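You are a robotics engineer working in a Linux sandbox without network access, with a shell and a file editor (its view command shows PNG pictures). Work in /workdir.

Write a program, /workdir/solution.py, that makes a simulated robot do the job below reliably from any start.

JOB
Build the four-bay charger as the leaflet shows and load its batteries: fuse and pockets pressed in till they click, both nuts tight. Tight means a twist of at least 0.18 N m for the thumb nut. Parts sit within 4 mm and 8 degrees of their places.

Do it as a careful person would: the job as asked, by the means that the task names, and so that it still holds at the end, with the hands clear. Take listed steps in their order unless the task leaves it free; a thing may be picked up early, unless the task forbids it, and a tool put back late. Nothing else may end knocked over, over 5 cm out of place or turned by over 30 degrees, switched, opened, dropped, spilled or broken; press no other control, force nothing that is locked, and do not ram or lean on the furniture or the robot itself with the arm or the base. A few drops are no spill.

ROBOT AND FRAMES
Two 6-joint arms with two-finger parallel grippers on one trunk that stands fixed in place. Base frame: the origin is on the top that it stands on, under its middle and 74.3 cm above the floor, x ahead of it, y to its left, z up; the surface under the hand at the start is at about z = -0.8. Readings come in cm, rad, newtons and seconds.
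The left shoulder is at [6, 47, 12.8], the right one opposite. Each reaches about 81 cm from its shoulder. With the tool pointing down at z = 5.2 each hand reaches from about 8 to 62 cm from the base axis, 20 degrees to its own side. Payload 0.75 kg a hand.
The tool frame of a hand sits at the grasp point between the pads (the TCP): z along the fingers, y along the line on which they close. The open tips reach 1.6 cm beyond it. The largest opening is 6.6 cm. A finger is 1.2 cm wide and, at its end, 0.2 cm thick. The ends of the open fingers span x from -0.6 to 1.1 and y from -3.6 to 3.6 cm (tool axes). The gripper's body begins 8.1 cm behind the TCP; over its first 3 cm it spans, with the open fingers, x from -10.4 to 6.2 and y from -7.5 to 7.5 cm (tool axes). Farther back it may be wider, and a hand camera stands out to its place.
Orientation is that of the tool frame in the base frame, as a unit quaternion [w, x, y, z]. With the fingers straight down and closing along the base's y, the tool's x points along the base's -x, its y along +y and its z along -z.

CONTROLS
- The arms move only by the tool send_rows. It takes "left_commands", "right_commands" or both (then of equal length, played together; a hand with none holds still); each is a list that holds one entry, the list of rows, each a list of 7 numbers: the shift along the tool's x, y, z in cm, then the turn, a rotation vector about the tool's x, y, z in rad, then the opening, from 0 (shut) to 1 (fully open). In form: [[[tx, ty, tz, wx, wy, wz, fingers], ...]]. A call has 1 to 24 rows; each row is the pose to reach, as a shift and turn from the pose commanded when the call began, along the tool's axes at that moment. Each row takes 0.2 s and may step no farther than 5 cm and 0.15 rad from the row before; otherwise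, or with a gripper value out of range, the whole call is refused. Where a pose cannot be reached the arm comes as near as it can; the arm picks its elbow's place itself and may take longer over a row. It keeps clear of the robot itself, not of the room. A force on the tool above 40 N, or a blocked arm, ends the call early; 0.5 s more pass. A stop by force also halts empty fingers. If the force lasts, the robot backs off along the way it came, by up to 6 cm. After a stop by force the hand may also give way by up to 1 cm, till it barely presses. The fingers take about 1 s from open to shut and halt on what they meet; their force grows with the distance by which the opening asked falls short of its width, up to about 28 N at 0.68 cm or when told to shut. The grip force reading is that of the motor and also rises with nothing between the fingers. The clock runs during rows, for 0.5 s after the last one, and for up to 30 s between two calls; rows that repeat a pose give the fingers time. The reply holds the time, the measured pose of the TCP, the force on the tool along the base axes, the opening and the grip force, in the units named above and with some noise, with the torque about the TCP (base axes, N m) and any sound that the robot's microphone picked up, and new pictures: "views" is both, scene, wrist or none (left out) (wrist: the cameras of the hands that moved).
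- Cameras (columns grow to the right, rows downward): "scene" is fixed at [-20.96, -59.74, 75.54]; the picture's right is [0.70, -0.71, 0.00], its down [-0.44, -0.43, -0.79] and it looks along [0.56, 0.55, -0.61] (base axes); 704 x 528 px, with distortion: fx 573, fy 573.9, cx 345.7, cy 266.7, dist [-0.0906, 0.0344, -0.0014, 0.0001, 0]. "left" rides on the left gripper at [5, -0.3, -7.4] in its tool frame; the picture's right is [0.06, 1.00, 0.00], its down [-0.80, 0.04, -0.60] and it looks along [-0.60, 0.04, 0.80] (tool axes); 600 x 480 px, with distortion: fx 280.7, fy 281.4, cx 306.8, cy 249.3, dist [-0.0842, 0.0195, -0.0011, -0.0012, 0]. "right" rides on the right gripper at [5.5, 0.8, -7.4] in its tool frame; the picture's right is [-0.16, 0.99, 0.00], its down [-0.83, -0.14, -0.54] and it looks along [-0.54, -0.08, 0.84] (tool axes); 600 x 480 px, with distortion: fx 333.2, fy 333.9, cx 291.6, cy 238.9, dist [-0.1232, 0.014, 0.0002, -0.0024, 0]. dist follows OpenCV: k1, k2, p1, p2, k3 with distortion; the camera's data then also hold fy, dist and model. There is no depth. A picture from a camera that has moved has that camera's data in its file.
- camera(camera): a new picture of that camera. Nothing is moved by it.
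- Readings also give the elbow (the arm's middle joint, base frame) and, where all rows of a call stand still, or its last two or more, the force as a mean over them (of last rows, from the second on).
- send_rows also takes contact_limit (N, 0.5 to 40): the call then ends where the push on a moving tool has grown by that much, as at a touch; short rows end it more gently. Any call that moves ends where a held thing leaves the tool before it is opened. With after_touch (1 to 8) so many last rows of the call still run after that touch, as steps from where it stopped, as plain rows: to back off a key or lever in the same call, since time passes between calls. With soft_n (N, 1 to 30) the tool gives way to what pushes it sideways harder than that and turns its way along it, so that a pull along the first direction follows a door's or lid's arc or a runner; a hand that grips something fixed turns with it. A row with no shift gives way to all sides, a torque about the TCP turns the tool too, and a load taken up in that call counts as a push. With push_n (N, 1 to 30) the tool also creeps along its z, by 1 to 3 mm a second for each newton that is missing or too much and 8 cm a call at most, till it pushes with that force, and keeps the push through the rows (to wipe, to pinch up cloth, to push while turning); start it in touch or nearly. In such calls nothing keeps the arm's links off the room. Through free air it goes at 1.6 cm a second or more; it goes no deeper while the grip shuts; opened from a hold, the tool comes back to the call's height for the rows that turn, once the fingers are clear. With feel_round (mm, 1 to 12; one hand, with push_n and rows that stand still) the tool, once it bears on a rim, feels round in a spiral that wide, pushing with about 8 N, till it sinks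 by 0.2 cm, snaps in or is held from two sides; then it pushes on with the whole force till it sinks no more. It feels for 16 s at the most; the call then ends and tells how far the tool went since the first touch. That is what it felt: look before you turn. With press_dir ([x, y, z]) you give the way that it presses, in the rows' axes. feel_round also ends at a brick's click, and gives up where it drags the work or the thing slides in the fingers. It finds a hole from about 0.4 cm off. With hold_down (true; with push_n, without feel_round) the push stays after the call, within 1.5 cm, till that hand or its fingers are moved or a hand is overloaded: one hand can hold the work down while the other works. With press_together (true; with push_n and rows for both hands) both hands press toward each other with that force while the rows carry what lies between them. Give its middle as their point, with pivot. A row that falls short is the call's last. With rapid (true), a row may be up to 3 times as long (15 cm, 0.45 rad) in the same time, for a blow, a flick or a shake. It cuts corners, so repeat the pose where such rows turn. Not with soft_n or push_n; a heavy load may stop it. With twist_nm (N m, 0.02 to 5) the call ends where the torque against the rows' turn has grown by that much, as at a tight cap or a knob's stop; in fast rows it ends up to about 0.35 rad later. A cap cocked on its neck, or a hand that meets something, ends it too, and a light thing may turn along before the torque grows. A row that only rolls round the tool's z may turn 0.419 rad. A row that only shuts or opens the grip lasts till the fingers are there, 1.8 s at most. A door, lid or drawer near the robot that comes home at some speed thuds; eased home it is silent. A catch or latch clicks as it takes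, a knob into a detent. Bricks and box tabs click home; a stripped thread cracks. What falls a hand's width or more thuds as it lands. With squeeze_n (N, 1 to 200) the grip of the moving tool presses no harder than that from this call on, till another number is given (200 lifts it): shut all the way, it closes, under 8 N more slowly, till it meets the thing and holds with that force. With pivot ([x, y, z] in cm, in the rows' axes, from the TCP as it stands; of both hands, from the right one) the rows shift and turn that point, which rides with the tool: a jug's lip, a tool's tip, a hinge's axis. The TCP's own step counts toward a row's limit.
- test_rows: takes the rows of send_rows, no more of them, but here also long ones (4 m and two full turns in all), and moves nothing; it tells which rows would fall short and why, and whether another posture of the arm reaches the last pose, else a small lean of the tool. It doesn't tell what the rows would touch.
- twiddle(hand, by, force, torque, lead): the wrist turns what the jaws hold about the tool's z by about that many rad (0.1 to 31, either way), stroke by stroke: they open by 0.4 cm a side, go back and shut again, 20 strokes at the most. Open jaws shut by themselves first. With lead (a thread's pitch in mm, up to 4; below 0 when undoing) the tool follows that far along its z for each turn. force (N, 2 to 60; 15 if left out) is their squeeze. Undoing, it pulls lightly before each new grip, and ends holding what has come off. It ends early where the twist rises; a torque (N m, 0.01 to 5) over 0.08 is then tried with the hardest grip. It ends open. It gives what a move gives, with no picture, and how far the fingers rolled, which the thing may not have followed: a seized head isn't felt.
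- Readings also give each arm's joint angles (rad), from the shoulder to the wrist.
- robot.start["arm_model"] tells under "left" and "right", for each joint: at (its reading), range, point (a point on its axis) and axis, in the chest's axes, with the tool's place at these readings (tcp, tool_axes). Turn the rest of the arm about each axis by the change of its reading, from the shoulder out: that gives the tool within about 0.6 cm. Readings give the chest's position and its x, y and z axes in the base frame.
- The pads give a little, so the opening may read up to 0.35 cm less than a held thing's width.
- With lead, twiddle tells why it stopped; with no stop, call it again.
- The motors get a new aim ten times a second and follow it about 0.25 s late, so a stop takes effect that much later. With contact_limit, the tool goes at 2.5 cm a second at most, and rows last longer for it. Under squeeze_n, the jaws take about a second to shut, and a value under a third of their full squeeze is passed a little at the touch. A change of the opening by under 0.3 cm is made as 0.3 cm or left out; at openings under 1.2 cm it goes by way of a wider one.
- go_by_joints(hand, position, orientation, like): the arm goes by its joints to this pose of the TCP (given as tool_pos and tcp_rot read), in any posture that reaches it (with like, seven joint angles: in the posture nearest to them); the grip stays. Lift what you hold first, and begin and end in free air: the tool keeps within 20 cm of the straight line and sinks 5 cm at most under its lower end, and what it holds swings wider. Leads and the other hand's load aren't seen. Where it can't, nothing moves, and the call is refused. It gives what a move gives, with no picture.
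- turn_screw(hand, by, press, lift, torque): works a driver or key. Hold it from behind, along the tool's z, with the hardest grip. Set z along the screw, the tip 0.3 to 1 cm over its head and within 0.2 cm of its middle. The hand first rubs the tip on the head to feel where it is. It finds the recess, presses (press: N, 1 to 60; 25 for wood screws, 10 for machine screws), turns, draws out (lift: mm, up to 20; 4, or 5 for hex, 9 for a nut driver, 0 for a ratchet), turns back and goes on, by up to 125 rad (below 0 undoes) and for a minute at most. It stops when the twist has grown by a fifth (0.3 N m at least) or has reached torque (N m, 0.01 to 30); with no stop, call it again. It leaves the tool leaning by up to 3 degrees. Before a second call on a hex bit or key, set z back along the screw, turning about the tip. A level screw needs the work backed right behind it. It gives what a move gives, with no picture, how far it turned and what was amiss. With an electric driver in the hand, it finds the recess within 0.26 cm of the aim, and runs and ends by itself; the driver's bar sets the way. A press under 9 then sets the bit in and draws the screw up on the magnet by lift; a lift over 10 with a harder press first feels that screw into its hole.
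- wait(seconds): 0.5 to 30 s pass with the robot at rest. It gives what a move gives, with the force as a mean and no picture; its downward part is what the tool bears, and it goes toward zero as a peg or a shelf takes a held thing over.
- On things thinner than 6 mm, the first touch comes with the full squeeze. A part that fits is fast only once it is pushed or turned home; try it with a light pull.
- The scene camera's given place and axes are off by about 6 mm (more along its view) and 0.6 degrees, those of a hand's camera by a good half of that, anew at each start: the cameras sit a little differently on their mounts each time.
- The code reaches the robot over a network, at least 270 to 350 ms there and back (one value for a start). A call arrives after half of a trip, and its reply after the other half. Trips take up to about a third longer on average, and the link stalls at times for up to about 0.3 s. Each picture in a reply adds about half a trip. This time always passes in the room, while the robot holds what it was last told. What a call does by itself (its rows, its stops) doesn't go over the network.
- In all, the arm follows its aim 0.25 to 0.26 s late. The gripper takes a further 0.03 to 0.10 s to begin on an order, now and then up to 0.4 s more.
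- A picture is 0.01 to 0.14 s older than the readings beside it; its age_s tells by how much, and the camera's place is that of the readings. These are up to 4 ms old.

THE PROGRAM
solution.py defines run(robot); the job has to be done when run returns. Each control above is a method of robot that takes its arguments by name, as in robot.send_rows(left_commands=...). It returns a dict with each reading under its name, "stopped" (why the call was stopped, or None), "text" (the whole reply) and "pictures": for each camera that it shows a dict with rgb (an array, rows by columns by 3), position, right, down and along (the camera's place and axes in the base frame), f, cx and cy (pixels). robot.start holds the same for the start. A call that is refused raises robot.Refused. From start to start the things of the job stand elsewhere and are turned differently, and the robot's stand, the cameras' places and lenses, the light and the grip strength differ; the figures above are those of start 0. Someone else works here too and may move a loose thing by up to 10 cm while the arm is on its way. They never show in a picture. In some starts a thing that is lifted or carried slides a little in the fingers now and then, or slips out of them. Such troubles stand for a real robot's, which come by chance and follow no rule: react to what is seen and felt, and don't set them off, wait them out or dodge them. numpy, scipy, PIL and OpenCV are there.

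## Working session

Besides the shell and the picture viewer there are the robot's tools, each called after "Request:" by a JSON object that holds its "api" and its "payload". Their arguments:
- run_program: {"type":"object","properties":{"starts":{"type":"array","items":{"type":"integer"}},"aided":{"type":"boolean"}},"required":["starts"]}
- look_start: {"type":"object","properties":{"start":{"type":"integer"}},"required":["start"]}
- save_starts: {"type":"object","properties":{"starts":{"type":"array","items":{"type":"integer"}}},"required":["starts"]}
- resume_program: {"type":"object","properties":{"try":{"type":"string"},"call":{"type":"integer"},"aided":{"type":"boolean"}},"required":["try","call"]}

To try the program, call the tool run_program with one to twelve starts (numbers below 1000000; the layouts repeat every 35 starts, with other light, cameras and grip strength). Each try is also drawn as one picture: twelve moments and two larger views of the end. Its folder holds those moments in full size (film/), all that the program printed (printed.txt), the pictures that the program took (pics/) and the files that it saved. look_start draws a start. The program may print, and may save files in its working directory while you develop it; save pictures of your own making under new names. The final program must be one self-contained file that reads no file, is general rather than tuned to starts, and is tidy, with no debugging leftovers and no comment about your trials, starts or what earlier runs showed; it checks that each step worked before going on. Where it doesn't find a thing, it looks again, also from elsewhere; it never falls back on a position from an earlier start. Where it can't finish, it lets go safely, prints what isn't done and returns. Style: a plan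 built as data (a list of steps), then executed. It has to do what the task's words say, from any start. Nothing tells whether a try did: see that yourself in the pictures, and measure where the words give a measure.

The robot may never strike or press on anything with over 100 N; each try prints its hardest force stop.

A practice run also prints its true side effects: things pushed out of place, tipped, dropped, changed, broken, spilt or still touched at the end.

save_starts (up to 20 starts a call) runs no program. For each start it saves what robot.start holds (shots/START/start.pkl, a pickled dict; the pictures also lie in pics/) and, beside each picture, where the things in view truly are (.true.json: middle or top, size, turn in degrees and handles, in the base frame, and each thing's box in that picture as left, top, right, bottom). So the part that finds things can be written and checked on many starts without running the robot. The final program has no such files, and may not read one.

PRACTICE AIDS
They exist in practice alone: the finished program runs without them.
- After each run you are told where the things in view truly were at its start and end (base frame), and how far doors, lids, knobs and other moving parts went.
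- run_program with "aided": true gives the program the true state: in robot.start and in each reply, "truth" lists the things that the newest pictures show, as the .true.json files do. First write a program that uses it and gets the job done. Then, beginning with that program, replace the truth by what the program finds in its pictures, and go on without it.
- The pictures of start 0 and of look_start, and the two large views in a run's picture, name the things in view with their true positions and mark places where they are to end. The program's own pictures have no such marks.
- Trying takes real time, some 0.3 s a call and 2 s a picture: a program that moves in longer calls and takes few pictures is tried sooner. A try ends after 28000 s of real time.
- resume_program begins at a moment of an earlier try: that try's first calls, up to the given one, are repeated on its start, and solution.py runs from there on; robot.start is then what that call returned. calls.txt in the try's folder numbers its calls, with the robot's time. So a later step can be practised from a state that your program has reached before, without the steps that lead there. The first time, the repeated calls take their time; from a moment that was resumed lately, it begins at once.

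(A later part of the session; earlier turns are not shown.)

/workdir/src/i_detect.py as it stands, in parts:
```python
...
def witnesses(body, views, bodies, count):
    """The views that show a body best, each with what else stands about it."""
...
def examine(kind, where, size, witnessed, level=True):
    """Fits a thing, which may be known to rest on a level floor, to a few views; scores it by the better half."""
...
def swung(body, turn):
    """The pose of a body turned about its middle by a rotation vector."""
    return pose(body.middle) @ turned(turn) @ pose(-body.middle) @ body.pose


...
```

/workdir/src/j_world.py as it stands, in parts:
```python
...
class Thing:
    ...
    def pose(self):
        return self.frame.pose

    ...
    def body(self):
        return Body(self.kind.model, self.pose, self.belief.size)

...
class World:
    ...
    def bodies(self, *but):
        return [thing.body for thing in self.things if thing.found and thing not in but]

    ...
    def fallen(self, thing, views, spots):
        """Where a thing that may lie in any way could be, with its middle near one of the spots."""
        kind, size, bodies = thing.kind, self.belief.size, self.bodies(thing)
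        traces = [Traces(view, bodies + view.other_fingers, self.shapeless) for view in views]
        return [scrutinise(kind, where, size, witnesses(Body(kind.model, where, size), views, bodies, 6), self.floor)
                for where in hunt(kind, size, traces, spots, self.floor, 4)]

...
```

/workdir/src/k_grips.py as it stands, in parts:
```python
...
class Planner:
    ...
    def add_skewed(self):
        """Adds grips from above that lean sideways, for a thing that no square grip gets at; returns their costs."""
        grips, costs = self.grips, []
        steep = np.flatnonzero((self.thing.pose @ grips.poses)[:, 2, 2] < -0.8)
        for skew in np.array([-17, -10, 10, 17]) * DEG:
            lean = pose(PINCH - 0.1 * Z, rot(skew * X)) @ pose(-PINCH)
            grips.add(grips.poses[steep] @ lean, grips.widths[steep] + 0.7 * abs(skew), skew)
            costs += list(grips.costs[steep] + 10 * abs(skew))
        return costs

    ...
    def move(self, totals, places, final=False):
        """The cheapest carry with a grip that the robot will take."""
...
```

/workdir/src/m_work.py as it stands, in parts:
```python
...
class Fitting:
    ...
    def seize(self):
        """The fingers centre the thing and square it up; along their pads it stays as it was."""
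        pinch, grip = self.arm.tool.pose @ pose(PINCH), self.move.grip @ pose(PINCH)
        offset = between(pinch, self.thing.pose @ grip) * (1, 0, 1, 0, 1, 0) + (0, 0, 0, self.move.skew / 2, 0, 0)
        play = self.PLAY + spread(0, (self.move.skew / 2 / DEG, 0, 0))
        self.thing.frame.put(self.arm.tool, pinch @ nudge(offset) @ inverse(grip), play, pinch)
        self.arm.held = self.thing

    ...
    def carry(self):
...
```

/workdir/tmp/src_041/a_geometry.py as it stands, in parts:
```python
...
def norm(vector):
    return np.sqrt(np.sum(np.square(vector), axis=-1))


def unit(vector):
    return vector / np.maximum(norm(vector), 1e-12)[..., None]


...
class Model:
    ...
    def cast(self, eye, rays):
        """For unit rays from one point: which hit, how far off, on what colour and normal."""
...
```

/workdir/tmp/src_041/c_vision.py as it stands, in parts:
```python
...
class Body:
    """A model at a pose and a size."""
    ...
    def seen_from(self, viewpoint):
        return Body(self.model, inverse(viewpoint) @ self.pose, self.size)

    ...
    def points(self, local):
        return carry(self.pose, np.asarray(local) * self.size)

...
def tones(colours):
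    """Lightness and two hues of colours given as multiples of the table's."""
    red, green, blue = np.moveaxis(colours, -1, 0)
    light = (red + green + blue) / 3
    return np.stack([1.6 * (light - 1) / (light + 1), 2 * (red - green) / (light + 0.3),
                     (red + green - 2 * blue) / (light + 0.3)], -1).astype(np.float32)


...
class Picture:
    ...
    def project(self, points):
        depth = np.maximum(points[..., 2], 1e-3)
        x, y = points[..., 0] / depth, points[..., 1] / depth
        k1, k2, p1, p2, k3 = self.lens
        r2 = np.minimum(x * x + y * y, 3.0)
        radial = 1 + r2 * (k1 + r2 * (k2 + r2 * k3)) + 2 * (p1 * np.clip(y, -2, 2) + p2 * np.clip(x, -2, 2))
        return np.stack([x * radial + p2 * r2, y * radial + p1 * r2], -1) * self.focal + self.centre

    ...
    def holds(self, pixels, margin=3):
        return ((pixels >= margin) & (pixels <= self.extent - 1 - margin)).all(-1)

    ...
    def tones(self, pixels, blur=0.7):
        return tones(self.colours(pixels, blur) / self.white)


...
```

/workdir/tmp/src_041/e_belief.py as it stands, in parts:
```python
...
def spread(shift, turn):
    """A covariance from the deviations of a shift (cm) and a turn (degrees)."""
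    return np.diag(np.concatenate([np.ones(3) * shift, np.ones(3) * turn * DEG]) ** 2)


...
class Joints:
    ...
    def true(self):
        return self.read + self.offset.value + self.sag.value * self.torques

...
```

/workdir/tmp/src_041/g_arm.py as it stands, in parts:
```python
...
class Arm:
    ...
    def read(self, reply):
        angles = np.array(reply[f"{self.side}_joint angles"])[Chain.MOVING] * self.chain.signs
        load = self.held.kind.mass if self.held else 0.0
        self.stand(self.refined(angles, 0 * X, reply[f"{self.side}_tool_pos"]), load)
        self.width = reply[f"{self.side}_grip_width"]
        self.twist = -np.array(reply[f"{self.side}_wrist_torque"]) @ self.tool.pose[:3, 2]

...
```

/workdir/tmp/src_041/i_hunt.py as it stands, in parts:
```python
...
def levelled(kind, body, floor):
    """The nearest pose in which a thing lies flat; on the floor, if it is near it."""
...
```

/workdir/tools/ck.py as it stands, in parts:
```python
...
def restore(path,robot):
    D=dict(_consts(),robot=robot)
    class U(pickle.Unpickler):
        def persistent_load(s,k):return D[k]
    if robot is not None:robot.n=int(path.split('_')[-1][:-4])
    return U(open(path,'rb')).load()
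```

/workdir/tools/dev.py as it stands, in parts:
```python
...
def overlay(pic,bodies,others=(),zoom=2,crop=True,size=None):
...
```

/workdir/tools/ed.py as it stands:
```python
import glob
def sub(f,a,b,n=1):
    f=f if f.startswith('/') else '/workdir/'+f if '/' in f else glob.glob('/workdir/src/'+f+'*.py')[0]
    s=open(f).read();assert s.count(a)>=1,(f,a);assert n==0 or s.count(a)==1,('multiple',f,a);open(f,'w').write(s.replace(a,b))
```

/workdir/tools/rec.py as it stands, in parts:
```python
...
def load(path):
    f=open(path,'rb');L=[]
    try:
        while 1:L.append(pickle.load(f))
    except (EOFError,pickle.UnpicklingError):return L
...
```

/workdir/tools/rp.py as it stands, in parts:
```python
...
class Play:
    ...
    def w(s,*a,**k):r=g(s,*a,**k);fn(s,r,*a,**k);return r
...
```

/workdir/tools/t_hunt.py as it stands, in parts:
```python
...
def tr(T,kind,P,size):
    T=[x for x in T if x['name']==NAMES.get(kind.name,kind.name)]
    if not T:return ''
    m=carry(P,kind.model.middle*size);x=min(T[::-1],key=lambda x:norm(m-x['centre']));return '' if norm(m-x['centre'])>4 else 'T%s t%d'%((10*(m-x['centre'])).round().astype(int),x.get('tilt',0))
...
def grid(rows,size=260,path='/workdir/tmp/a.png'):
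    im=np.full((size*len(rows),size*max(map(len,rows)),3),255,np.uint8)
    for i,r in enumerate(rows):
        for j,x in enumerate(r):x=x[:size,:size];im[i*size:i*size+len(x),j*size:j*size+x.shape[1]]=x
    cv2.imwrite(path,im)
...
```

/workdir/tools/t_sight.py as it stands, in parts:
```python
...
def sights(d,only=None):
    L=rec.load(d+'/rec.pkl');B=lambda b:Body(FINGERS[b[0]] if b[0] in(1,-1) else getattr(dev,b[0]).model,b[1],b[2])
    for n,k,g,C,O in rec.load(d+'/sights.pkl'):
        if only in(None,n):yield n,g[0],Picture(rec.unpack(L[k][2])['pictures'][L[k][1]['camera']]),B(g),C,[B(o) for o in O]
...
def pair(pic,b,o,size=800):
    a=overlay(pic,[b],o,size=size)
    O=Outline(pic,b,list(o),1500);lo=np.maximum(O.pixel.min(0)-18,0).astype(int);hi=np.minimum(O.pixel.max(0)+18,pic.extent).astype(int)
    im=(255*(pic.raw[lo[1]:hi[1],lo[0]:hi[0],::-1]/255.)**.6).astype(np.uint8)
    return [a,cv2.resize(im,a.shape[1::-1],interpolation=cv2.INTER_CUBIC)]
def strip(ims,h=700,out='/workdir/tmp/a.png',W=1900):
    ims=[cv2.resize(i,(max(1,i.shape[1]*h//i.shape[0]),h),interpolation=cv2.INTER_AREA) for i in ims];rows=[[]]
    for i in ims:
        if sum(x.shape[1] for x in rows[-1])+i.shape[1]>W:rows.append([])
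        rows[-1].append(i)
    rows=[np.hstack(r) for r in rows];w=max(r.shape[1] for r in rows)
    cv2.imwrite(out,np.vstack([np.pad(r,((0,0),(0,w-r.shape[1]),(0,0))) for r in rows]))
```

View /workdir/tmp/a.png

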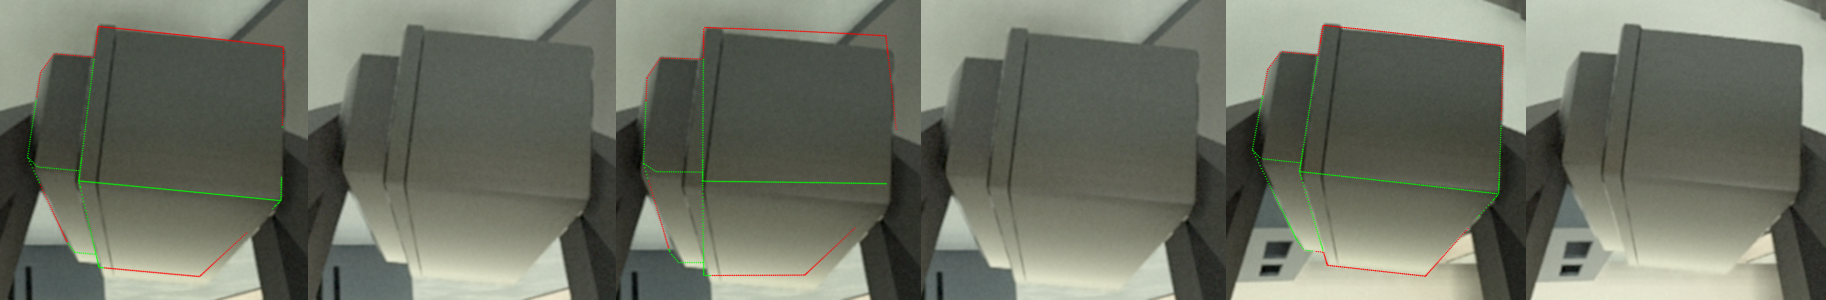

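```bash
cd /workdir/tools; cat > e1.py <<'F'
from ed import *
sub('m_','spread(0, (self.move.skew / 2 / DEG, 0, 0))','spread(0, self.move.skew / 2 / DEG)')
sub('k_','0.7 * abs(skew)','0.4 * abs(skew)')
F
python e1.py
cat > q.py <<'F'
from t_sight import *
ims=[]
for run in('041_start16','041_start0','041_start38'):
  k=0
  for n,name,pic,g,C,o in sights('/workdir/runs/'+run):
    if name=='FAN':
        fc=abs(unit(g.middle)@g.pose[:3,0])
        if fc>.5 and k<2 or k==0:ims.append(pair(pic,g,o,400)[1]);k+=1
strip(ims,300)
F
OMP_NUM_THREADS=1 python q.py; grep -h -i fan ../runs/036*/log.txt | grep -E 'DROP|CARRY' | cut -c1-120; grep -A3 -h 'DROP nut' ../runs/036*/log.txt | cut -c1-150
```

```text
 615 CARRY fan right final from [ 15. -22.] tilt 1 0 w3.88 cost 3.2
 383 CARRY fan left final from [29. 39.] tilt 1 0 w3.95 cost 2.9
 391 DROP fan [27. 31.  9.]
 411 CARRY fan left via [26. -0.] from [31. 31.] tilt 1 0 w3.95 cost 24.3
 428 CARRY fan left via [25. -0.] from [26. -0.] tilt 0 0 w3.95 cost 22.9
 444 CARRY fan left via [34. 41.] from [25. -0.] tilt 37 52 w3.95 cost 10.8
 462 CARRY fan left final from [34. 42.] tilt 0 0 w3.95 cost 2.9
 553 CARRY fan right final from [ 49. -12.] tilt 16 15 w3.77 cost 5.1
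 562 DROP fan [44.  3. 10.]
 581 CARRY fan right via [ 30. -10.] from [35. -7.] tilt 29 60 w3.77 cost 18.9
 598 CARRY fan left final from [ 30. -10.] tilt 53 38 w1.13 cost 8.9
 416 CARRY fan right final from [ 11. -33.] tilt 9 7 w3.82 cost 4.3
 427 DROP fan [17. -6.  9.]
 450 CARRY fan left via [27.  5.] from [13.  0.] tilt 7 8 w3.82 cost 26.5
 468 CARRY fan left via [29. 44.] from [27.  5.] tilt 45 45 w3.82 cost 10.8
 485 CARRY fan left final from [29. 44.] tilt 0 0 w3.82 cost 3.1
 725 DROP nut [27. 13.  5.]
 727 !! The nut: it slipped in the fingers.
 744   search 0.79 [27. 13. -0.] [0. 0. 1.] T[-5  0 -3] t0 | 0.79 [27. 13. -0.] [-0.  0.  1.] T[-5  0 -3] t0
 744 CARRY nut left final from [27. 13.] tilt 2 0 w2.30 cost 3.3
--
 906 DROP nut [26. 14.  7.]
 908 !! The nut: it slipped in the fingers.
 924   search 0.76 [23. 15. -0.] [0. 0. 1.] T[-5  1 -5] t180 | 0.76 [23. 15. -0.] [ 0. -0.  1.] T[-5  1 -5] t180
 924 CARRY nut left via [33. 43.] from [23. 15.] tilt 24 22 w2.30 cost 7.1
--
 660 DROP nut [ 19. -20.   9.]
 661    >> send_rows heard: thud
 662 !! The nut: it slipped in the fingers.
 679   search 0.73 [ 24. -20.  -0.] [-0.  0.  1.] T[2 0 0] t180 | 0.72 [ 24. -20.  -0.] [0. 0. 1.] T[2 0 0] t180
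```

View /workdir/tmp/a.png

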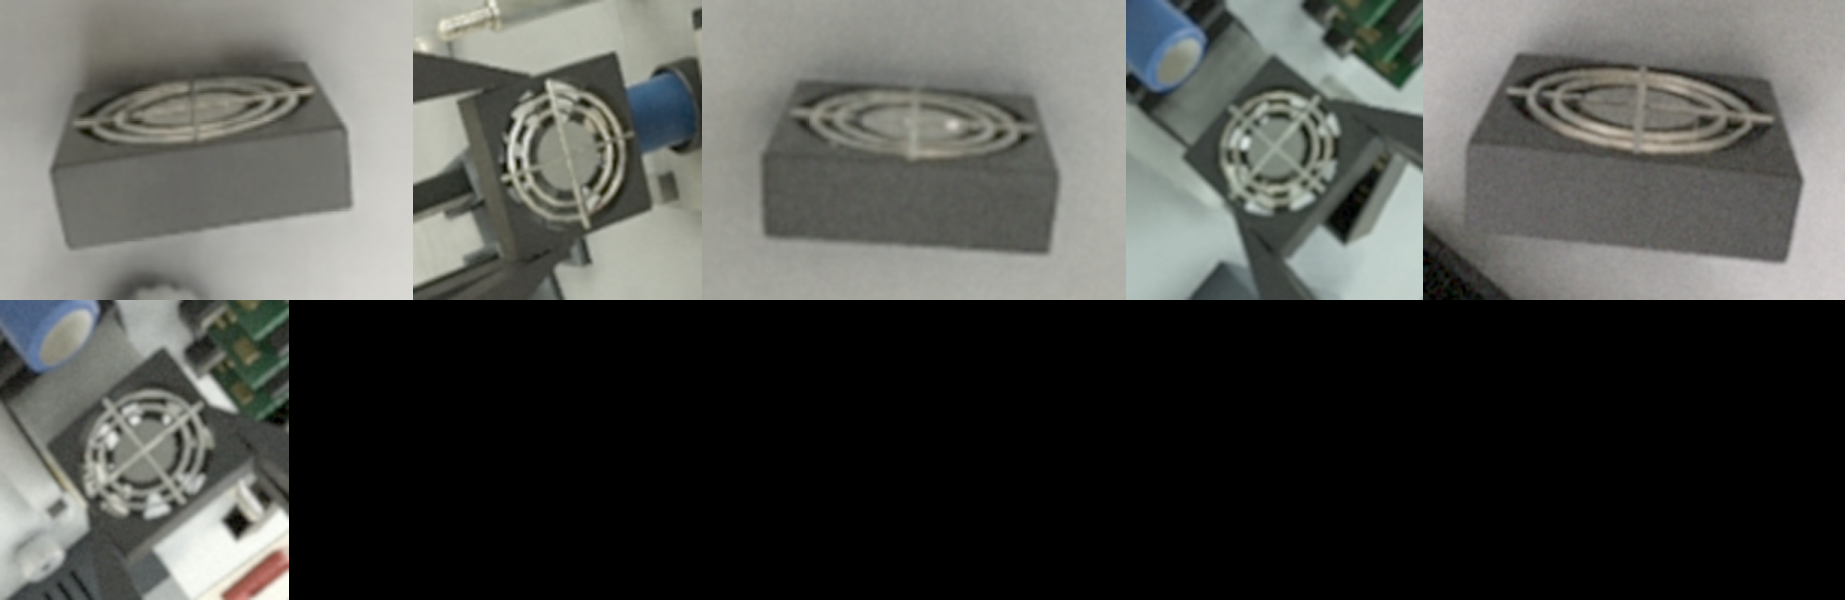

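```bash
cd /workdir/tools; cat > t_up.py <<'F'
from t_hunt import *
rows=[]
for p in sorted(glob.glob('/workdir/runs/0[34]*/ck_hunt_*.pkl')):
    W,t,V,spots,T=restore(p,None)
    if t.kind.name not in sys.argv[1]:continue
    s=W.belief.size;K=t.kind
    x=max(W.fallen(t,V,spots),key=lambda x:x.score)
    if x.score<.4:continue
    b=Body(K.model,x.pose,s);w=witnesses(b,V,W.bodies(t),6);out=''
    for P in (x.pose,swung(b,math.pi*x.pose[:3,0])):
        fr=examine(K,P,s,w,False);fl=examine(K,levelled(K,Body(K.model,fr.pose,s),W.floor),s,w)
        gap=lambda e:carry(e.pose,K.model.corners*s)[:,2].min()-W.floor
        out+=' | up %.1f free %.2f gap %.2f flat %.2f gap %.2f'%(P[2,2],fr.score,gap(fr),fl.score,gap(fl))
    print(p[14:],tr(T,K,x.pose,s),out,flush=True)
    if abs(x.pose[2,2])>.9 and len(rows)<5:
        from t_sight import pair
        rows.append([cv2.resize(pair(v.picture,b.seen_from(v.pose),o,200)[1],(200,200)) for v,o in w])
grid(rows,200)
F
OMP_NUM_THREADS=1 python t_up.py nut
```

```text
036_start6/ck_hunt_1014.pkl T[ -6   2 -32] t178  | up 1.0 free 0.68 gap 0.02 flat 0.67 gap 0.05 | up -1.0 free 0.53 gap 0.14 flat 0.53 gap 0.16
036_start6/ck_hunt_744.pkl T[-5  0 -3] t0  | up 1.0 free 0.71 gap 0.01 flat 0.72 gap 0.02 | up -1.0 free 0.15 gap -0.01 flat 0.45 gap 0.19
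036_start6/ck_hunt_924.pkl T[-5  1 -5] t180  | up 1.0 free 0.70 gap -0.18 flat 0.69 gap -0.16 | up -1.0 free 0.59 gap -0.02 flat 0.59 gap -0.03
036_start6/ck_hunt_959.pkl T[ -7   2 -33] t178  | up 1.0 free 0.67 gap -0.07 flat 0.67 gap -0.05 | up -1.0 free 0.57 gap 0.01 flat 0.56 gap 0.05
036_start6/ck_hunt_977.pkl T[ -7   2 -33] t178  | up 1.0 free 0.70 gap -0.12 flat 0.70 gap -0.11 | up -1.0 free 0.57 gap -0.04 flat 0.57 gap -0.03
036_start6/ck_hunt_995.pkl T[ -5   1 -33] t178  | up 1.0 free 0.72 gap -0.07 flat 0.72 gap -0.05 | up -1.0 free 0.61 gap 0.04 flat 0.61 gap 0.04
036_start8/ck_hunt_1004.pkl T[ 1  0 -1] t180  | up 1.0 free 0.62 gap 5.69 flat 0.62 gap 5.69 | up -1.0 free 0.62 gap 5.92 flat 0.62 gap 5.92
036_start8/ck_hunt_679.pkl T[2 0 0] t180  | up 1.0 free 0.66 gap -0.04 flat 0.67 gap -0.04 | up -1.0 free 0.58 gap 0.08 flat 0.59 gap 0.08
036_start8/ck_hunt_944.pkl T[1 0 1] t0  | up 1.0 free 0.68 gap 5.90 flat 0.68 gap 5.90 | up -1.0 free 0.48 gap 6.14 flat 0.49 gap 6.16
036_start8/ck_hunt_979.pkl T[ 0  0 -1] t180  | up 1.0 free 0.57 gap 5.66 flat 0.56 gap 5.66 | up -1.0 free 0.55 gap 5.85 flat 0.55 gap 5.86
037_start12/ck_hunt_586.pkl T[-2 -2 -2] t0  | up 1.0 free 0.71 gap -0.18 flat 0.72 gap -0.14 | up -1.0 free 0.47 gap -0.08 flat 0.49 gap -0.02
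037_start12/ck_hunt_602.pkl T[-4 -2 -1] t0  | up 1.0 free 0.75 gap -0.04 flat 0.75 gap -0.01 | up -1.0 free 0.16 gap -0.10 flat 0.44 gap 0.21
037_start9/ck_hunt_768.pkl T[-1  0  6] t0  | up -1.0 free 0.10 gap 6.20 flat 0.14 gap 6.41 | up 1.0 free 0.20 gap 6.09 flat 0.20 gap 6.09
037_start9/ck_hunt_792.pkl T[0 0 2] t0  | up 1.0 free 0.65 gap 6.00 flat 0.65 gap 6.00 | up -1.0 free 0.44 gap 6.31 flat 0.45 gap 6.29
037_start9/ck_hunt_836.pkl T[-1 -1  3] t0  | up 1.0 free 0.63 gap 6.06 flat 0.63 gap 6.07 | up -1.0 free 0.43 gap 6.31 flat 0.42 gap 6.33
039_start11/ck_hunt_424.pkl T[ 0 -1 -2] t0  | up 1.0 free 0.78 gap -0.15 flat 0.78 gap -0.09 | up -1.0 free 0.55 gap -0.24 flat 0.54 gap -0.09
039_start13/ck_hunt_588.pkl T[-1  8 -2] t0  | up 1.0 free 0.72 gap 5.99 flat 0.72 gap 5.99 | up -1.0 free 0.51 gap 6.22 flat 0.52 gap 6.28
039_start13/ck_hunt_647.pkl T[-1  8 -2] t0  | up 1.0 free 0.69 gap 6.06 flat 0.69 gap 6.07 | up -1.0 free 0.47 gap 6.33 flat 0.48 gap 6.33
039_start13/ck_hunt_663.pkl T[-1  9 -3] t0  | up 1.0 free 0.73 gap 5.96 flat 0.73 gap 5.96 | up -1.0 free 0.55 gap 6.32 flat 0.55 gap 6.33
041_start17/ck_hunt_720.pkl T[ 4  0 -3] t0  | up 1.0 free 0.61 gap 0.03 flat 0.61 gap 0.05 | up -1.0 free 0.15 gap -0.13 flat 0.39 gap 0.07
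```

View /workdir/tmp/a.png

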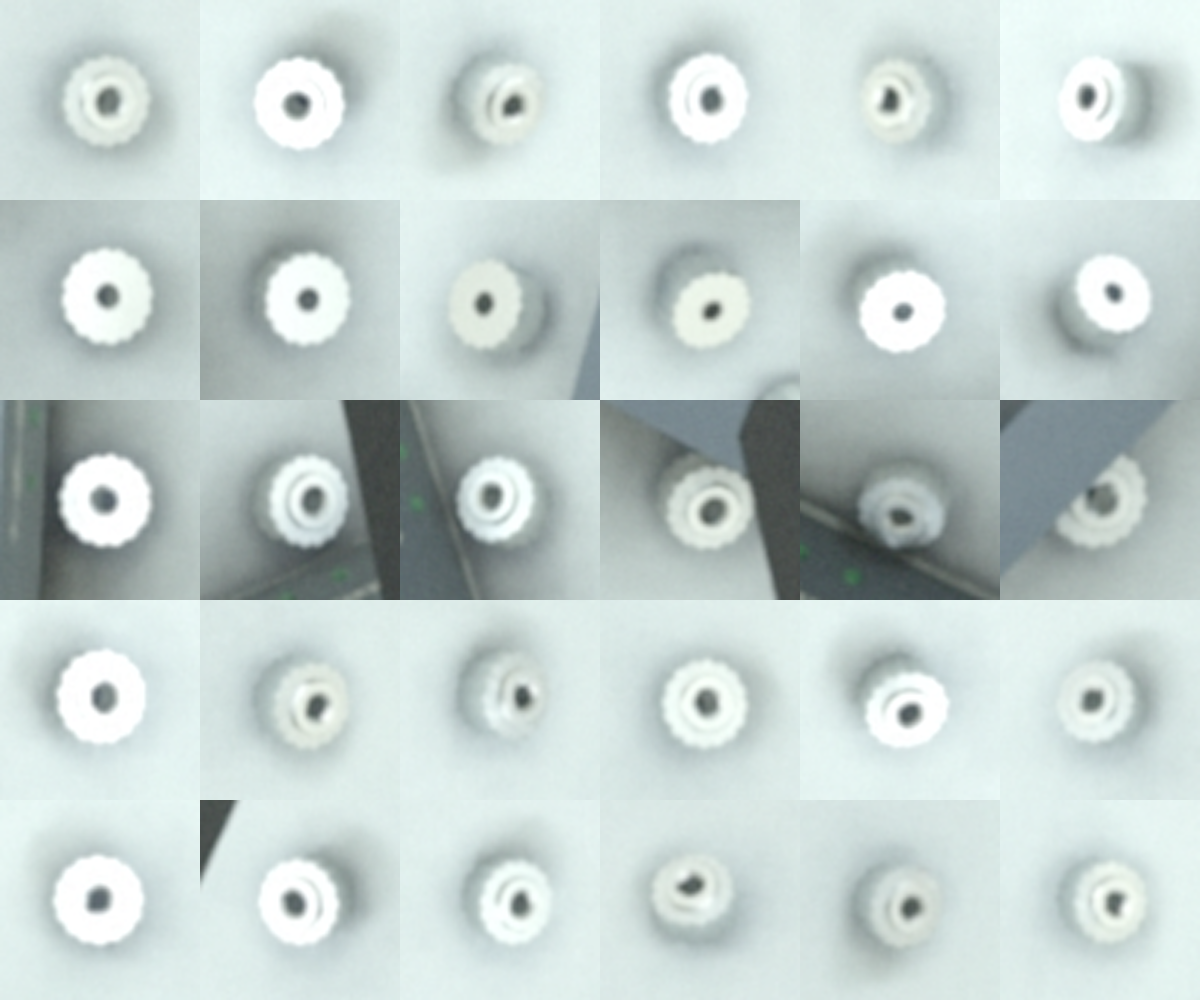

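```bash
cd /workdir/tools; OMP_NUM_THREADS=1 python t_up.py "power supply capacitor"
```

```text
036_start5/ck_hunt_521.pkl T[-6 -4 -1] t0  | up 1.0 free 0.79 gap 0.79 flat 0.78 gap 0.78 | up -1.0 free 0.69 gap 0.68 flat 0.69 gap 0.68
036_start5/ck_hunt_575.pkl T[-5 -3  0] t0  | up 1.0 free 0.76 gap 0.93 flat 0.76 gap 0.93 | up -1.0 free 0.60 gap 0.83 flat 0.60 gap 0.83
036_start6/ck_hunt_253.pkl T[-5  0  0] t90  | up -0.0 free 0.52 gap 0.19 flat 0.53 gap 0.17 | up 0.0 free 0.42 gap 0.02 flat 0.40 gap 0.02
036_start6/ck_hunt_330.pkl T[-6  0 -4] t90  | up -0.0 free 0.61 gap 1.63 flat 0.63 gap 1.66 | up 0.0 free 0.55 gap 1.63 flat 0.55 gap 1.65
036_start7/ck_hunt_507.pkl T[ 7  0 -2] t90  | up 0.0 free 0.60 gap 0.04 flat 0.58 gap 0.03 | up -0.0 free 0.54 gap -0.15 flat 0.59 gap 0.02
036_start8/ck_hunt_316.pkl T[-2 -2  1] t0  | up 1.0 free 0.71 gap 0.09 flat 0.71 gap 0.10 | up -1.0 free 0.56 gap 0.01 flat 0.56 gap 0.01
036_start8/ck_hunt_382.pkl T[ 0  1 -1] t90  | up 0.0 free 0.57 gap -0.09 flat 0.60 gap -0.01 | up -0.0 free 0.66 gap 0.03 flat 0.59 gap 0.00
```

```bash
cd /workdir/tools; cat > t_mark.py <<'F'
from t_hunt import *
from t_sight import pair
def circle(r,z,n=24):return [(r*math.cos(a),r*math.sin(a),z) for a in np.arange(n)*2*math.pi/n]
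SP={NUT:(circle(.68,.3)+circle(.8,.3)+circle(.92,.3),-Z),CAPACITOR:(circle(.5,3.5)+circle(.25,3.5,8),Z),SUPPLY:([(x,y,3.41) for x in np.linspace(-3,3,26) for y in(-1.2,-.4,.4,1.2)],Z)}
C='/workdir/tmp/marks.pkl';D=pickle.load(open(C,'rb')) if os.path.exists(C) else {}
rows=[]
for p in sorted(glob.glob('/workdir/runs/0[34]*/ck_hunt_*.pkl')):
    if D.get(p,0) is None:continue
    W,t,V,spots,T=restore(p,None);s=W.belief.size;K=t.kind
    if K not in SP:D[p]=None;continue
    if p not in D:x=max(W.fallen(t,V,spots),key=lambda x:x.score);D[p]=x.pose if x.score>.4 else None
    if D[p] is None:continue
    b=Body(K.model,D[p],s);w=witnesses(b,V,W.bodies(t),16);out=''
    for P in (D[p],swung(b,math.pi*D[p][:3,0])):
        out+=' |'
        for view,o in w:
            seen=Body(K.model,P,s).seen_from(view.pose);pts=seen.points(SP[K][0]);fc=-unit(pts.mean(0))@seen.pose[:3,:3]@SP[K][1]
            px=view.picture.project(pts);sh=view.picture.holds(px)&(cast(o,unit(pts))[0]>norm(pts))
            if fc>.3 and sh.mean()>.9:
                tn=view.picture.tones(px[sh]);g=np.abs(tn-view.picture.tones(px[sh],2.0))[:,0]
                out+=' %.1f:'%fc+('%.2f'%np.median(tn[:,2]) if K is CAPACITOR else '%d/%d'%(1000*tn[:,0].std(),1000*g.mean()))
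    print(p[14:24],p[-8:-4],K.name[:3],tr(T,K,D[p],s)[-4:],out,flush=True)
    if K is not NUT:rows.append([cv2.resize(overlay(v.picture,[b.seen_from(v.pose)],o,size=170),(170,170)) for v,o in w[:7]])
pickle.dump(D,open(C,'wb'));grid(rows,170)
F
OMP_NUM_THREADS=1 python t_mark.py
```

```text
036_start5 _521 pow ] t0  | 0.9:400/261 1.0:344/212 0.9:386/248 0.9:466/328 0.8:373/253 |
036_start5 _575 pow ] t0  | 0.9:269/186 1.0:340/236 0.8:256/206 0.8:214/128 0.7:172/111 0.7:165/130 0.6:178/164 0.5:66/28 0.5:128/94 |
036_start6 1014 nut t178  | | 0.9:31/20 1.0:4/14 0.8:66/26 0.9:12/24 0.8:43/28 0.8:69/36 0.8:51/42
036_start6 _253 pow  t90  | 0.3:134/50 | 0.6:45/4 0.4:95/18
036_start6 _330 cap  t90  | 0.4:0.02 | 0.6:-0.62 0.7:-0.62
036_start6 _744 nut ] t0  | | 1.0:27/22 0.9:10/23 0.8:103/32 0.8:22/30 0.9:6/19 0.8:60/35 0.9:38/36
036_start6 _924 nut t180  | | 1.0:5/28 0.9:73/49 0.9:81/51 0.9:91/44 0.8:124/45
036_start6 _959 nut t178  | | 1.0:2/12 0.8:43/29 0.8:114/35 1.0:21/20 0.9:43/34 0.9:31/30 0.8:40/45
036_start6 _977 nut t178  | | 1.0:11/26 0.9:26/32 0.9:117/43 0.8:157/45 0.9:32/23 0.9:34/31 0.9:48/34
036_start6 _995 nut t178  | | 1.0:47/26 0.9:41/26 0.9:56/40 1.0:50/22 0.9:53/36 0.8:47/27 0.8:64/29
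036_start7 _507 cap  t90  | 0.3:0.04 | 0.3:-0.48
036_start8 1004 nut t180  | | 1.0:47/26 0.9:27/30 0.8:65/39 0.9:65/41 0.8:146/61
036_start8 _316 pow ] t0  | 1.0:539/335 0.9:440/338 0.9:398/323 0.8:358/273 0.8:277/216 |
036_start8 _382 cap  t90  | 0.4:0.08 0.5:0.11 0.6:0.11 |
036_start8 _679 nut t180  | | 0.9:55/41 0.9:68/48 1.0:34/32 0.9:101/53 0.8:82/48 0.9:24/37
036_start8 _944 nut ] t0  | | 0.8:164/43 1.0:54/12 0.6:248/61 0.9:18/14 0.9:68/45 0.8:41/40
036_start8 _979 nut t180  | | 0.9:57/43 0.6:327/86 0.9:57/44 0.9:43/27 0.6:177/82 0.6:187/73
037_start1 _586 nut ] t0  | | 1.0:19/16 0.9:78/27 1.0:19/26 0.8:65/20 0.9:46/32 0.9:10/20 0.7:174/45
037_start1 _602 nut ] t0  | | 1.0:2/9 0.9:119/33 1.0:48/27 0.9:41/21 0.8:32/29 0.8:63/31
037_start9 _768 nut ] t0  | 0.4:286/52 0.5:173/36 0.4:13/8 0.9:0/3 1.0:1/4 |
037_start9 _792 nut ] t0  | | 1.0:66/14 0.9:6/17 0.9:27/29 0.9:20/28 0.7:17/37 0.8:23/28
037_start9 _836 nut ] t0  | | 0.8:4/14 0.9:15/21 0.9:45/19 0.7:40/33 0.9:26/42 0.7:55/35
039_start1 _424 nut ] t0  | | 1.0:9/28 1.0:8/24 1.0:12/14 0.9:22/31 0.8:17/36 0.9:30/32 0.8:98/46
039_start1 _588 nut ] t0  | | 1.0:26/6 0.9:10/16 0.9:11/20 0.7:143/49 0.7:85/40 0.8:74/40
039_start1 _647 nut ] t0  | | 0.9:34/35 0.9:31/32 1.0:7/25 0.8:45/37 0.8:44/29 0.8:95/45
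039_start1 _663 nut ] t0  | | 0.9:8/13 1.0:2/5 0.8:28/25 1.0:78/12
041_start1 _720 nut ] t0  | | 1.0:73/28 1.0:2/12 0.9:39/24 0.9:19/26 0.8:46/28 0.7:60/32
```

View /workdir/tmp/a.png

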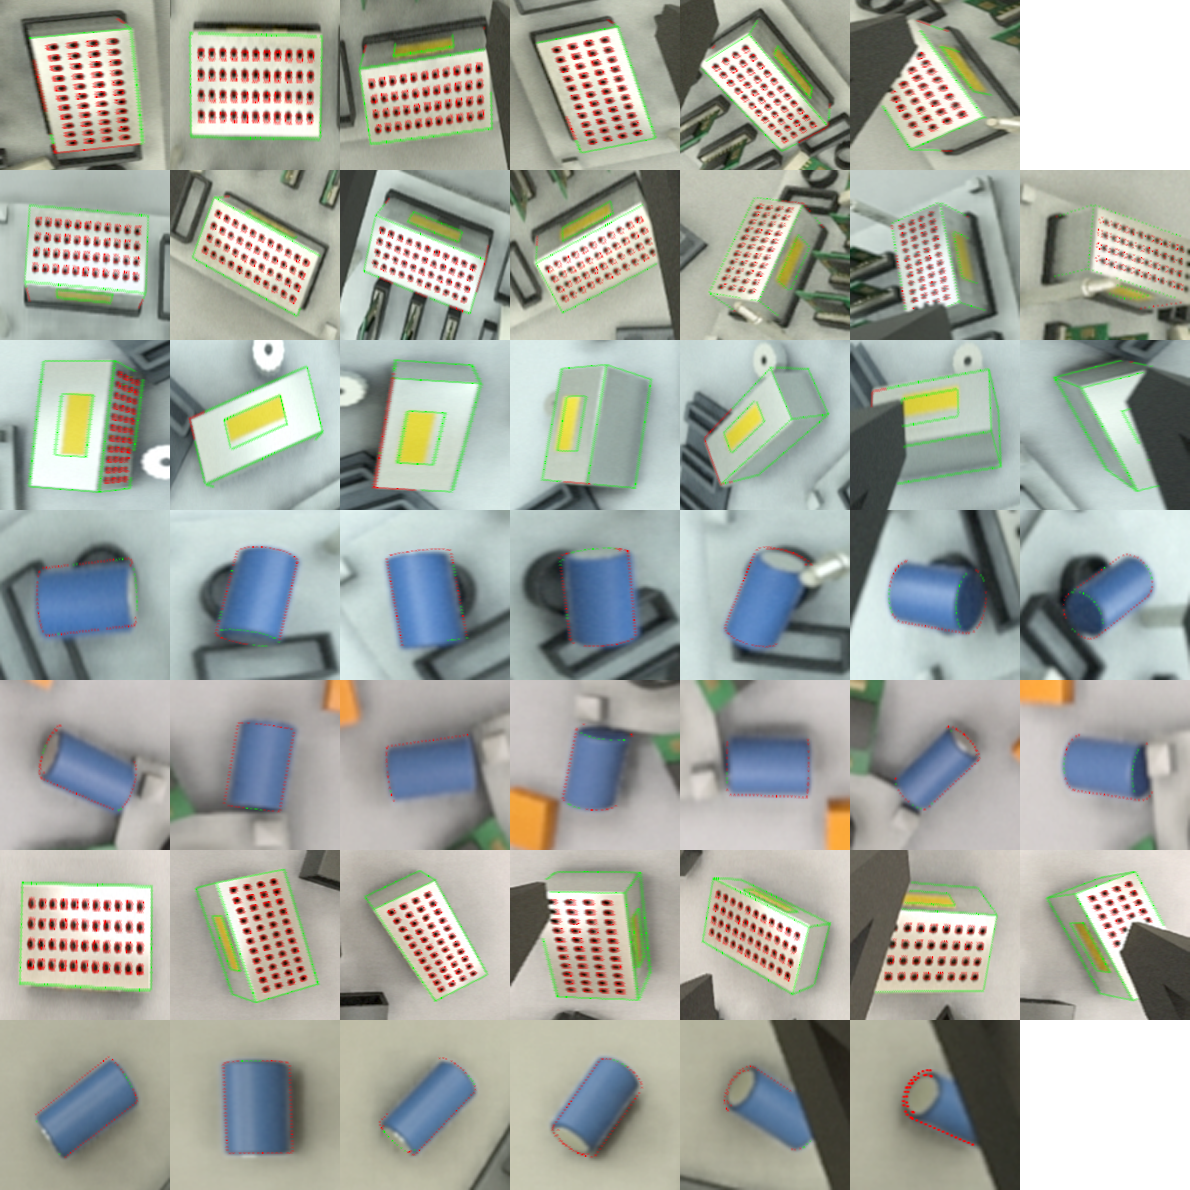

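```bash
cd /workdir/tools; python - <<'F'
s=open('t_mark.py').read()
s=s.replace("circle(.68,.3)+circle(.8,.3)+circle(.92,.3)","circle(.6,.3)+circle(.7,.3)+circle(.8,.3)")
s=s.replace("swung(b,math.pi*D[p][:3,0])","D[p]@pose(1.91*s*Z,rot(math.pi*X))").replace("    if D[p] is None:continue","    if D[p] is None or K is not NUT:continue")
s=s.replace("fc>.3 and","fc>.7 and").replace("'%d/%d'%(1000*tn[:,0].std(),1000*g.mean())","'%d/%d'%(1000*tn[:,0].std(),1000*np.ptp(np.percentile(tn[:,0],[15,85])))")
s=s.replace(";grid(rows,170)","")
open('t_mark2.py','w').write(s)
F
OMP_NUM_THREADS=1 python t_mark2.py
```

```text
036_start6 1014 nut t178  | | 0.9:32/58 1.0:6/9 0.8:64/79 0.9:18/30 0.8:48/92 0.8:67/135 0.8:50/91
036_start6 _744 nut ] t0  | | 1.0:22/53 0.9:7/18 0.8:21/16 0.8:5/8 0.9:0/1 0.8:1/3 0.9:17/41
036_start6 _924 nut t180  | | 1.0:4/8 0.9:72/173 0.9:65/146 0.9:85/178 0.8:134/267
036_start6 _959 nut t178  | | 1.0:12/4 0.8:55/108 0.8:58/116 1.0:23/51 0.9:52/96 0.9:32/66 0.8:58/122
036_start6 _977 nut t178  | | 1.0:14/7 0.9:38/68 0.9:71/143 0.8:102/125 0.9:36/53 0.9:35/67 0.9:34/41
036_start6 _995 nut t178  | | 1.0:43/99 0.9:38/57 0.9:44/97 1.0:46/108 0.9:36/83 0.8:48/103 0.8:52/81
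036_start8 1004 nut t180  | | 1.0:53/113 0.9:51/75 0.8:60/129 0.9:73/138 0.8:110/231
036_start8 _679 nut t180  | | 0.9:63/125 0.9:49/97 1.0:30/58 0.9:82/114 0.8:66/137 0.9:33/63
036_start8 _944 nut ] t0  | | 0.8:5/9 1.0:48/109 0.9:28/46 0.9:5/9 0.8:4/10
036_start8 _979 nut t180  | | 0.9:74/102 0.9:57/120 0.9:49/59
037_start1 _586 nut ] t0  | | 1.0:17/42 0.9:21/15 1.0:7/9 0.8:26/54 0.9:5/10 0.9:6/14 0.7:56/90
037_start1 _602 nut ] t0  | | 1.0:1/3 0.9:16/14 1.0:19/33 0.9:21/32 0.8:2/4 0.8:4/8
037_start9 _768 nut ] t0  | 0.9:0/2 1.0:0/1 |
037_start9 _792 nut ] t0  | | 1.0:62/149 0.9:14/13 0.9:0/1 0.9:1/2 0.7:19/24 0.8:19/45
037_start9 _836 nut ] t0  | | 0.8:0/2 0.9:7/15 0.9:39/93 0.8:2/5 0.7:2/5
039_start1 _424 nut ] t0  | | 1.0:5/11 1.0:7/15 1.0:11/27 0.9:6/13 0.8:8/20 0.8:8/19 0.8:13/18
039_start1 _588 nut ] t0  | | 1.0:23/55 0.9:8/18 0.9:6/14 0.7:4/9 0.8:8/17
039_start1 _647 nut ] t0  | | 0.9:9/24 0.9:6/12 1.0:3/6 0.8:8/18 0.8:5/9 0.8:17/35
039_start1 _663 nut ] t0  | | 0.9:8/21 1.0:3/6 0.8:7/15 1.0:73/164
041_start1 _720 nut ] t0  | | 1.0:11/7 1.0:1/2 0.9:34/24 0.9:5/13 0.8:5/9 0.7:12/28
```

```bash
cd /workdir/tools; cat > q.py <<'F'
from t_sight import *
import collections
def circle(r,z,n=24):return [(r*math.cos(a),r*math.sin(a),z) for a in np.arange(n)*2*math.pi/n]
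S=circle(.6,1.6)+circle(.7,1.6)+circle(.8,1.6);cnt=collections.Counter()
for d in sorted(glob.glob('/workdir/runs/03[679]*')+glob.glob('/workdir/runs/04[01]*')):
    lg=open(d+'/log.txt').read().split('\n');want={}
    for i,l in enumerate(lg):
        if 'CARRY nut' in l and 'nut ok' in lg[i+1]:want[int(lg[i+1].split()[0])]=lg[i+1].split()[-1]
    out=''
    for n,name,pic,g,C,o in sights(d):
        if n in want and name=='NUT':
            F=fit(pic,g,C,o,rivals=4);px=pic.project(F.body.points(S));t=pic.tones(px)[:,0]
            out+=' %s:%d/%d'%(want[n],1000*t.std(),1000*(t-pic.tones(px,3.0)[:,0]).std())
    print(d[14:],out)
for p in glob.glob('/workdir/shots/*/pics/*.true.json'):
    for t in json.load(open(p)) if isinstance(json.load(open(p)),list) else json.load(open(p)).get('things',[]):cnt[t['name'],round(t.get('tilt',0)/30)*30]+=1
print(cnt)
F
OMP_NUM_THREADS=1 python q.py
```

```text
036_start5 
036_start6  t0:26/5 t0:135/10 t1:83/4 t0:16/3 t0:31/4 t180:81/50 -0.3]:61/37
036_start7 
036_start8  t0:66/5 t180:120/84 t0:38/4 t0:60/7 t180:101/58 t180:103/52
037_start12  t0:30/4 t0:24/4
037_start14  t0:47/3 t0:4/10 t0:38/5 t0:29/7
037_start6  t0:32/3 t0:31/4
037_start9  t0:25/6 t0:69/5 t0:47/5 t0:170/87 t0:12/4 t0:30/5
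039_start0  t0:5/7 t0:27/6 t0:25/4 t0:5/20 t0:27/7
039_start11  t0:32/8 t0:39/7
039_start12  t0:2/6 t0:46/4 t0:170/12 t0:24/3
039_start13  t0:43/8 t0:7/4 t0:123/9
040_start13  t0:43/8 t0:33/7
040_start15  t0:24/5 t0:8/6 t0:50/5
040_start17  t0:56/10 t0:48/6 t2:81/8 t0:38/3 t0:17/4 t0:50/6
040_start19  t0:25/6 t0:17/5 t0:13/4
041_start0  t0:7/7 t0:19/7 t0:26/4 t0:13/6
041_start16  t0:21/3 t0:27/5
041_start17  t0:2/2 t0:21/4 t0:19/4 t0:15/5
041_start18  t0:104/7 t0:13/6
041_start36  t0:34/5 t0:66/8 t0:19/3 t0:27/5
041_start37  t0:24/7 t0:44/5
041_start38  t0:59/5 t0:48/5
041_start39  t0:16/7 t0:9/8 t0:18/7
Counter({('circuit card', 0): 240, ('training pack', 0): 237, ('thumb nut', 0): 114, ('charger chassis', 0): 60, ('power supply', 0): 60, ('cooling fan', 0): 60, ('capacitor', 0): 60, ('charger cover', 0): 60, ('fuse', 90): 60, ('battery pocket', 90): 9})
```

```bash
cd /workdir/tools; python - <<'F'
s=open('t_mark2.py').read()
s=s.replace("circle(.6,.3)+circle(.7,.3)+circle(.8,.3)","circle(.58,.3)+circle(.74,.3)+circle(.9,.3)")
s=s.replace("'%d/%d'%(1000*tn[:,0].std(),1000*np.ptp(np.percentile(tn[:,0],[15,85])))","'%d'%(1000*np.maximum(np.diff(tn[:,0].reshape(3,-1),2,0),0).mean())").replace("' %.1f:'%fc","' '")
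open('t_mark2.py','w').write(s)
s=open('q.py').read()
s=s.replace("circle(.6,1.6)+circle(.7,1.6)+circle(.8,1.6)","circle(.58,1.6)+circle(.74,1.6)+circle(.9,1.6)").replace("' %s:%d/%d'%(want[n],1000*t.std(),1000*(t-pic.tones(px,3.0)[:,0]).std())","' %s:%d'%(want[n],1000*np.maximum(np.diff(t.reshape(3,-1),2,0),0).mean())").replace("print(d[14:],out)","print(out,end='')").replace('print(cnt)','')
open('q.py','w').write(s)
F
OMP_NUM_THREADS=1 python t_mark2.py & OMP_NUM_THREADS=1 python q.py > /tmp/o.txt; wait; cat /tmp/o.txt
```

```text
036_start6 1014 nut t178  | | 28 6 31 22 39 50 26
036_start6 _744 nut ] t0  | | 0 0 0 0 0 0 0
036_start6 _924 nut t180  | | 0 79 55 70 31
036_start6 _959 nut t178  | | 0 52 23 37 60 30 44
036_start6 _977 nut t178  | | 0 50 13 12 21 28 8
036_start6 _995 nut t178  | | 24 36 13 40 23 16 14
036_start8 1004 nut t180  | | 118 72 76 124 55
036_start8 _679 nut t180  | | 122 24 88 10 27 61
036_start8 _944 nut ] t0  | | 0 3 0 2 2
036_start8 _979 nut t180  | | 59 172 93
037_start1 _586 nut ] t0  | | 0 0 0 0 0 0 0
037_start1 _602 nut ] t0  | | 0 0 0 0 0 0
037_start9 _768 nut ] t0  | 0 1 |
037_start9 _792 nut ] t0  | | 6 0 0 0 0 0
037_start9 _836 nut ] t0  | | 1 0 0 0 0
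039_start1 _424 nut ] t0  | | 3 3 6 3 2 4 1
039_start1 _588 nut ] t0  | | 3 1 5 5 6
039_start1 _647 nut ] t0  | | 6 4 1 4 4 0
039_start1 _663 nut ] t0  | | 4 2 2 1
041_start1 _720 nut ] t0  | | 0 1 0 1 0 0
 t0:5 t0:20 t1:3 t0:2 t0:3 t180:240 -0.3]:56 t0:3 t180:202 t0:1 t0:8 t180:58 t180:49 t0:5 t0:2 t0:3 t0:1 t0:5 t0:6 t0:3 t0:4 t0:7 t0:7 t0:4 t0:0 t0:3 t0:4 t0:1 t0:6 t0:1 t0:3 t0:10 t0:9 t0:7 t0:1 t0:3 t0:9 t0:2 t0:7 t0:3 t0:8 t0:13 t0:4 t0:5 t0:3 t0:4 t0:6 t0:5 t2:8 t0:5 t0:1 t0:6 t0:5 t0:3 t0:4 t0:2 t0:2 t0:1 t0:5 t0:2 t0:4 t0:2 t0:3 t0:1 t0:2 t0:6 t0:10 t0:4 t0:4 t0:1 t0:3 t0:10 t0:6 t0:10 t0:4 t0:6 t0:1 t0:11
```

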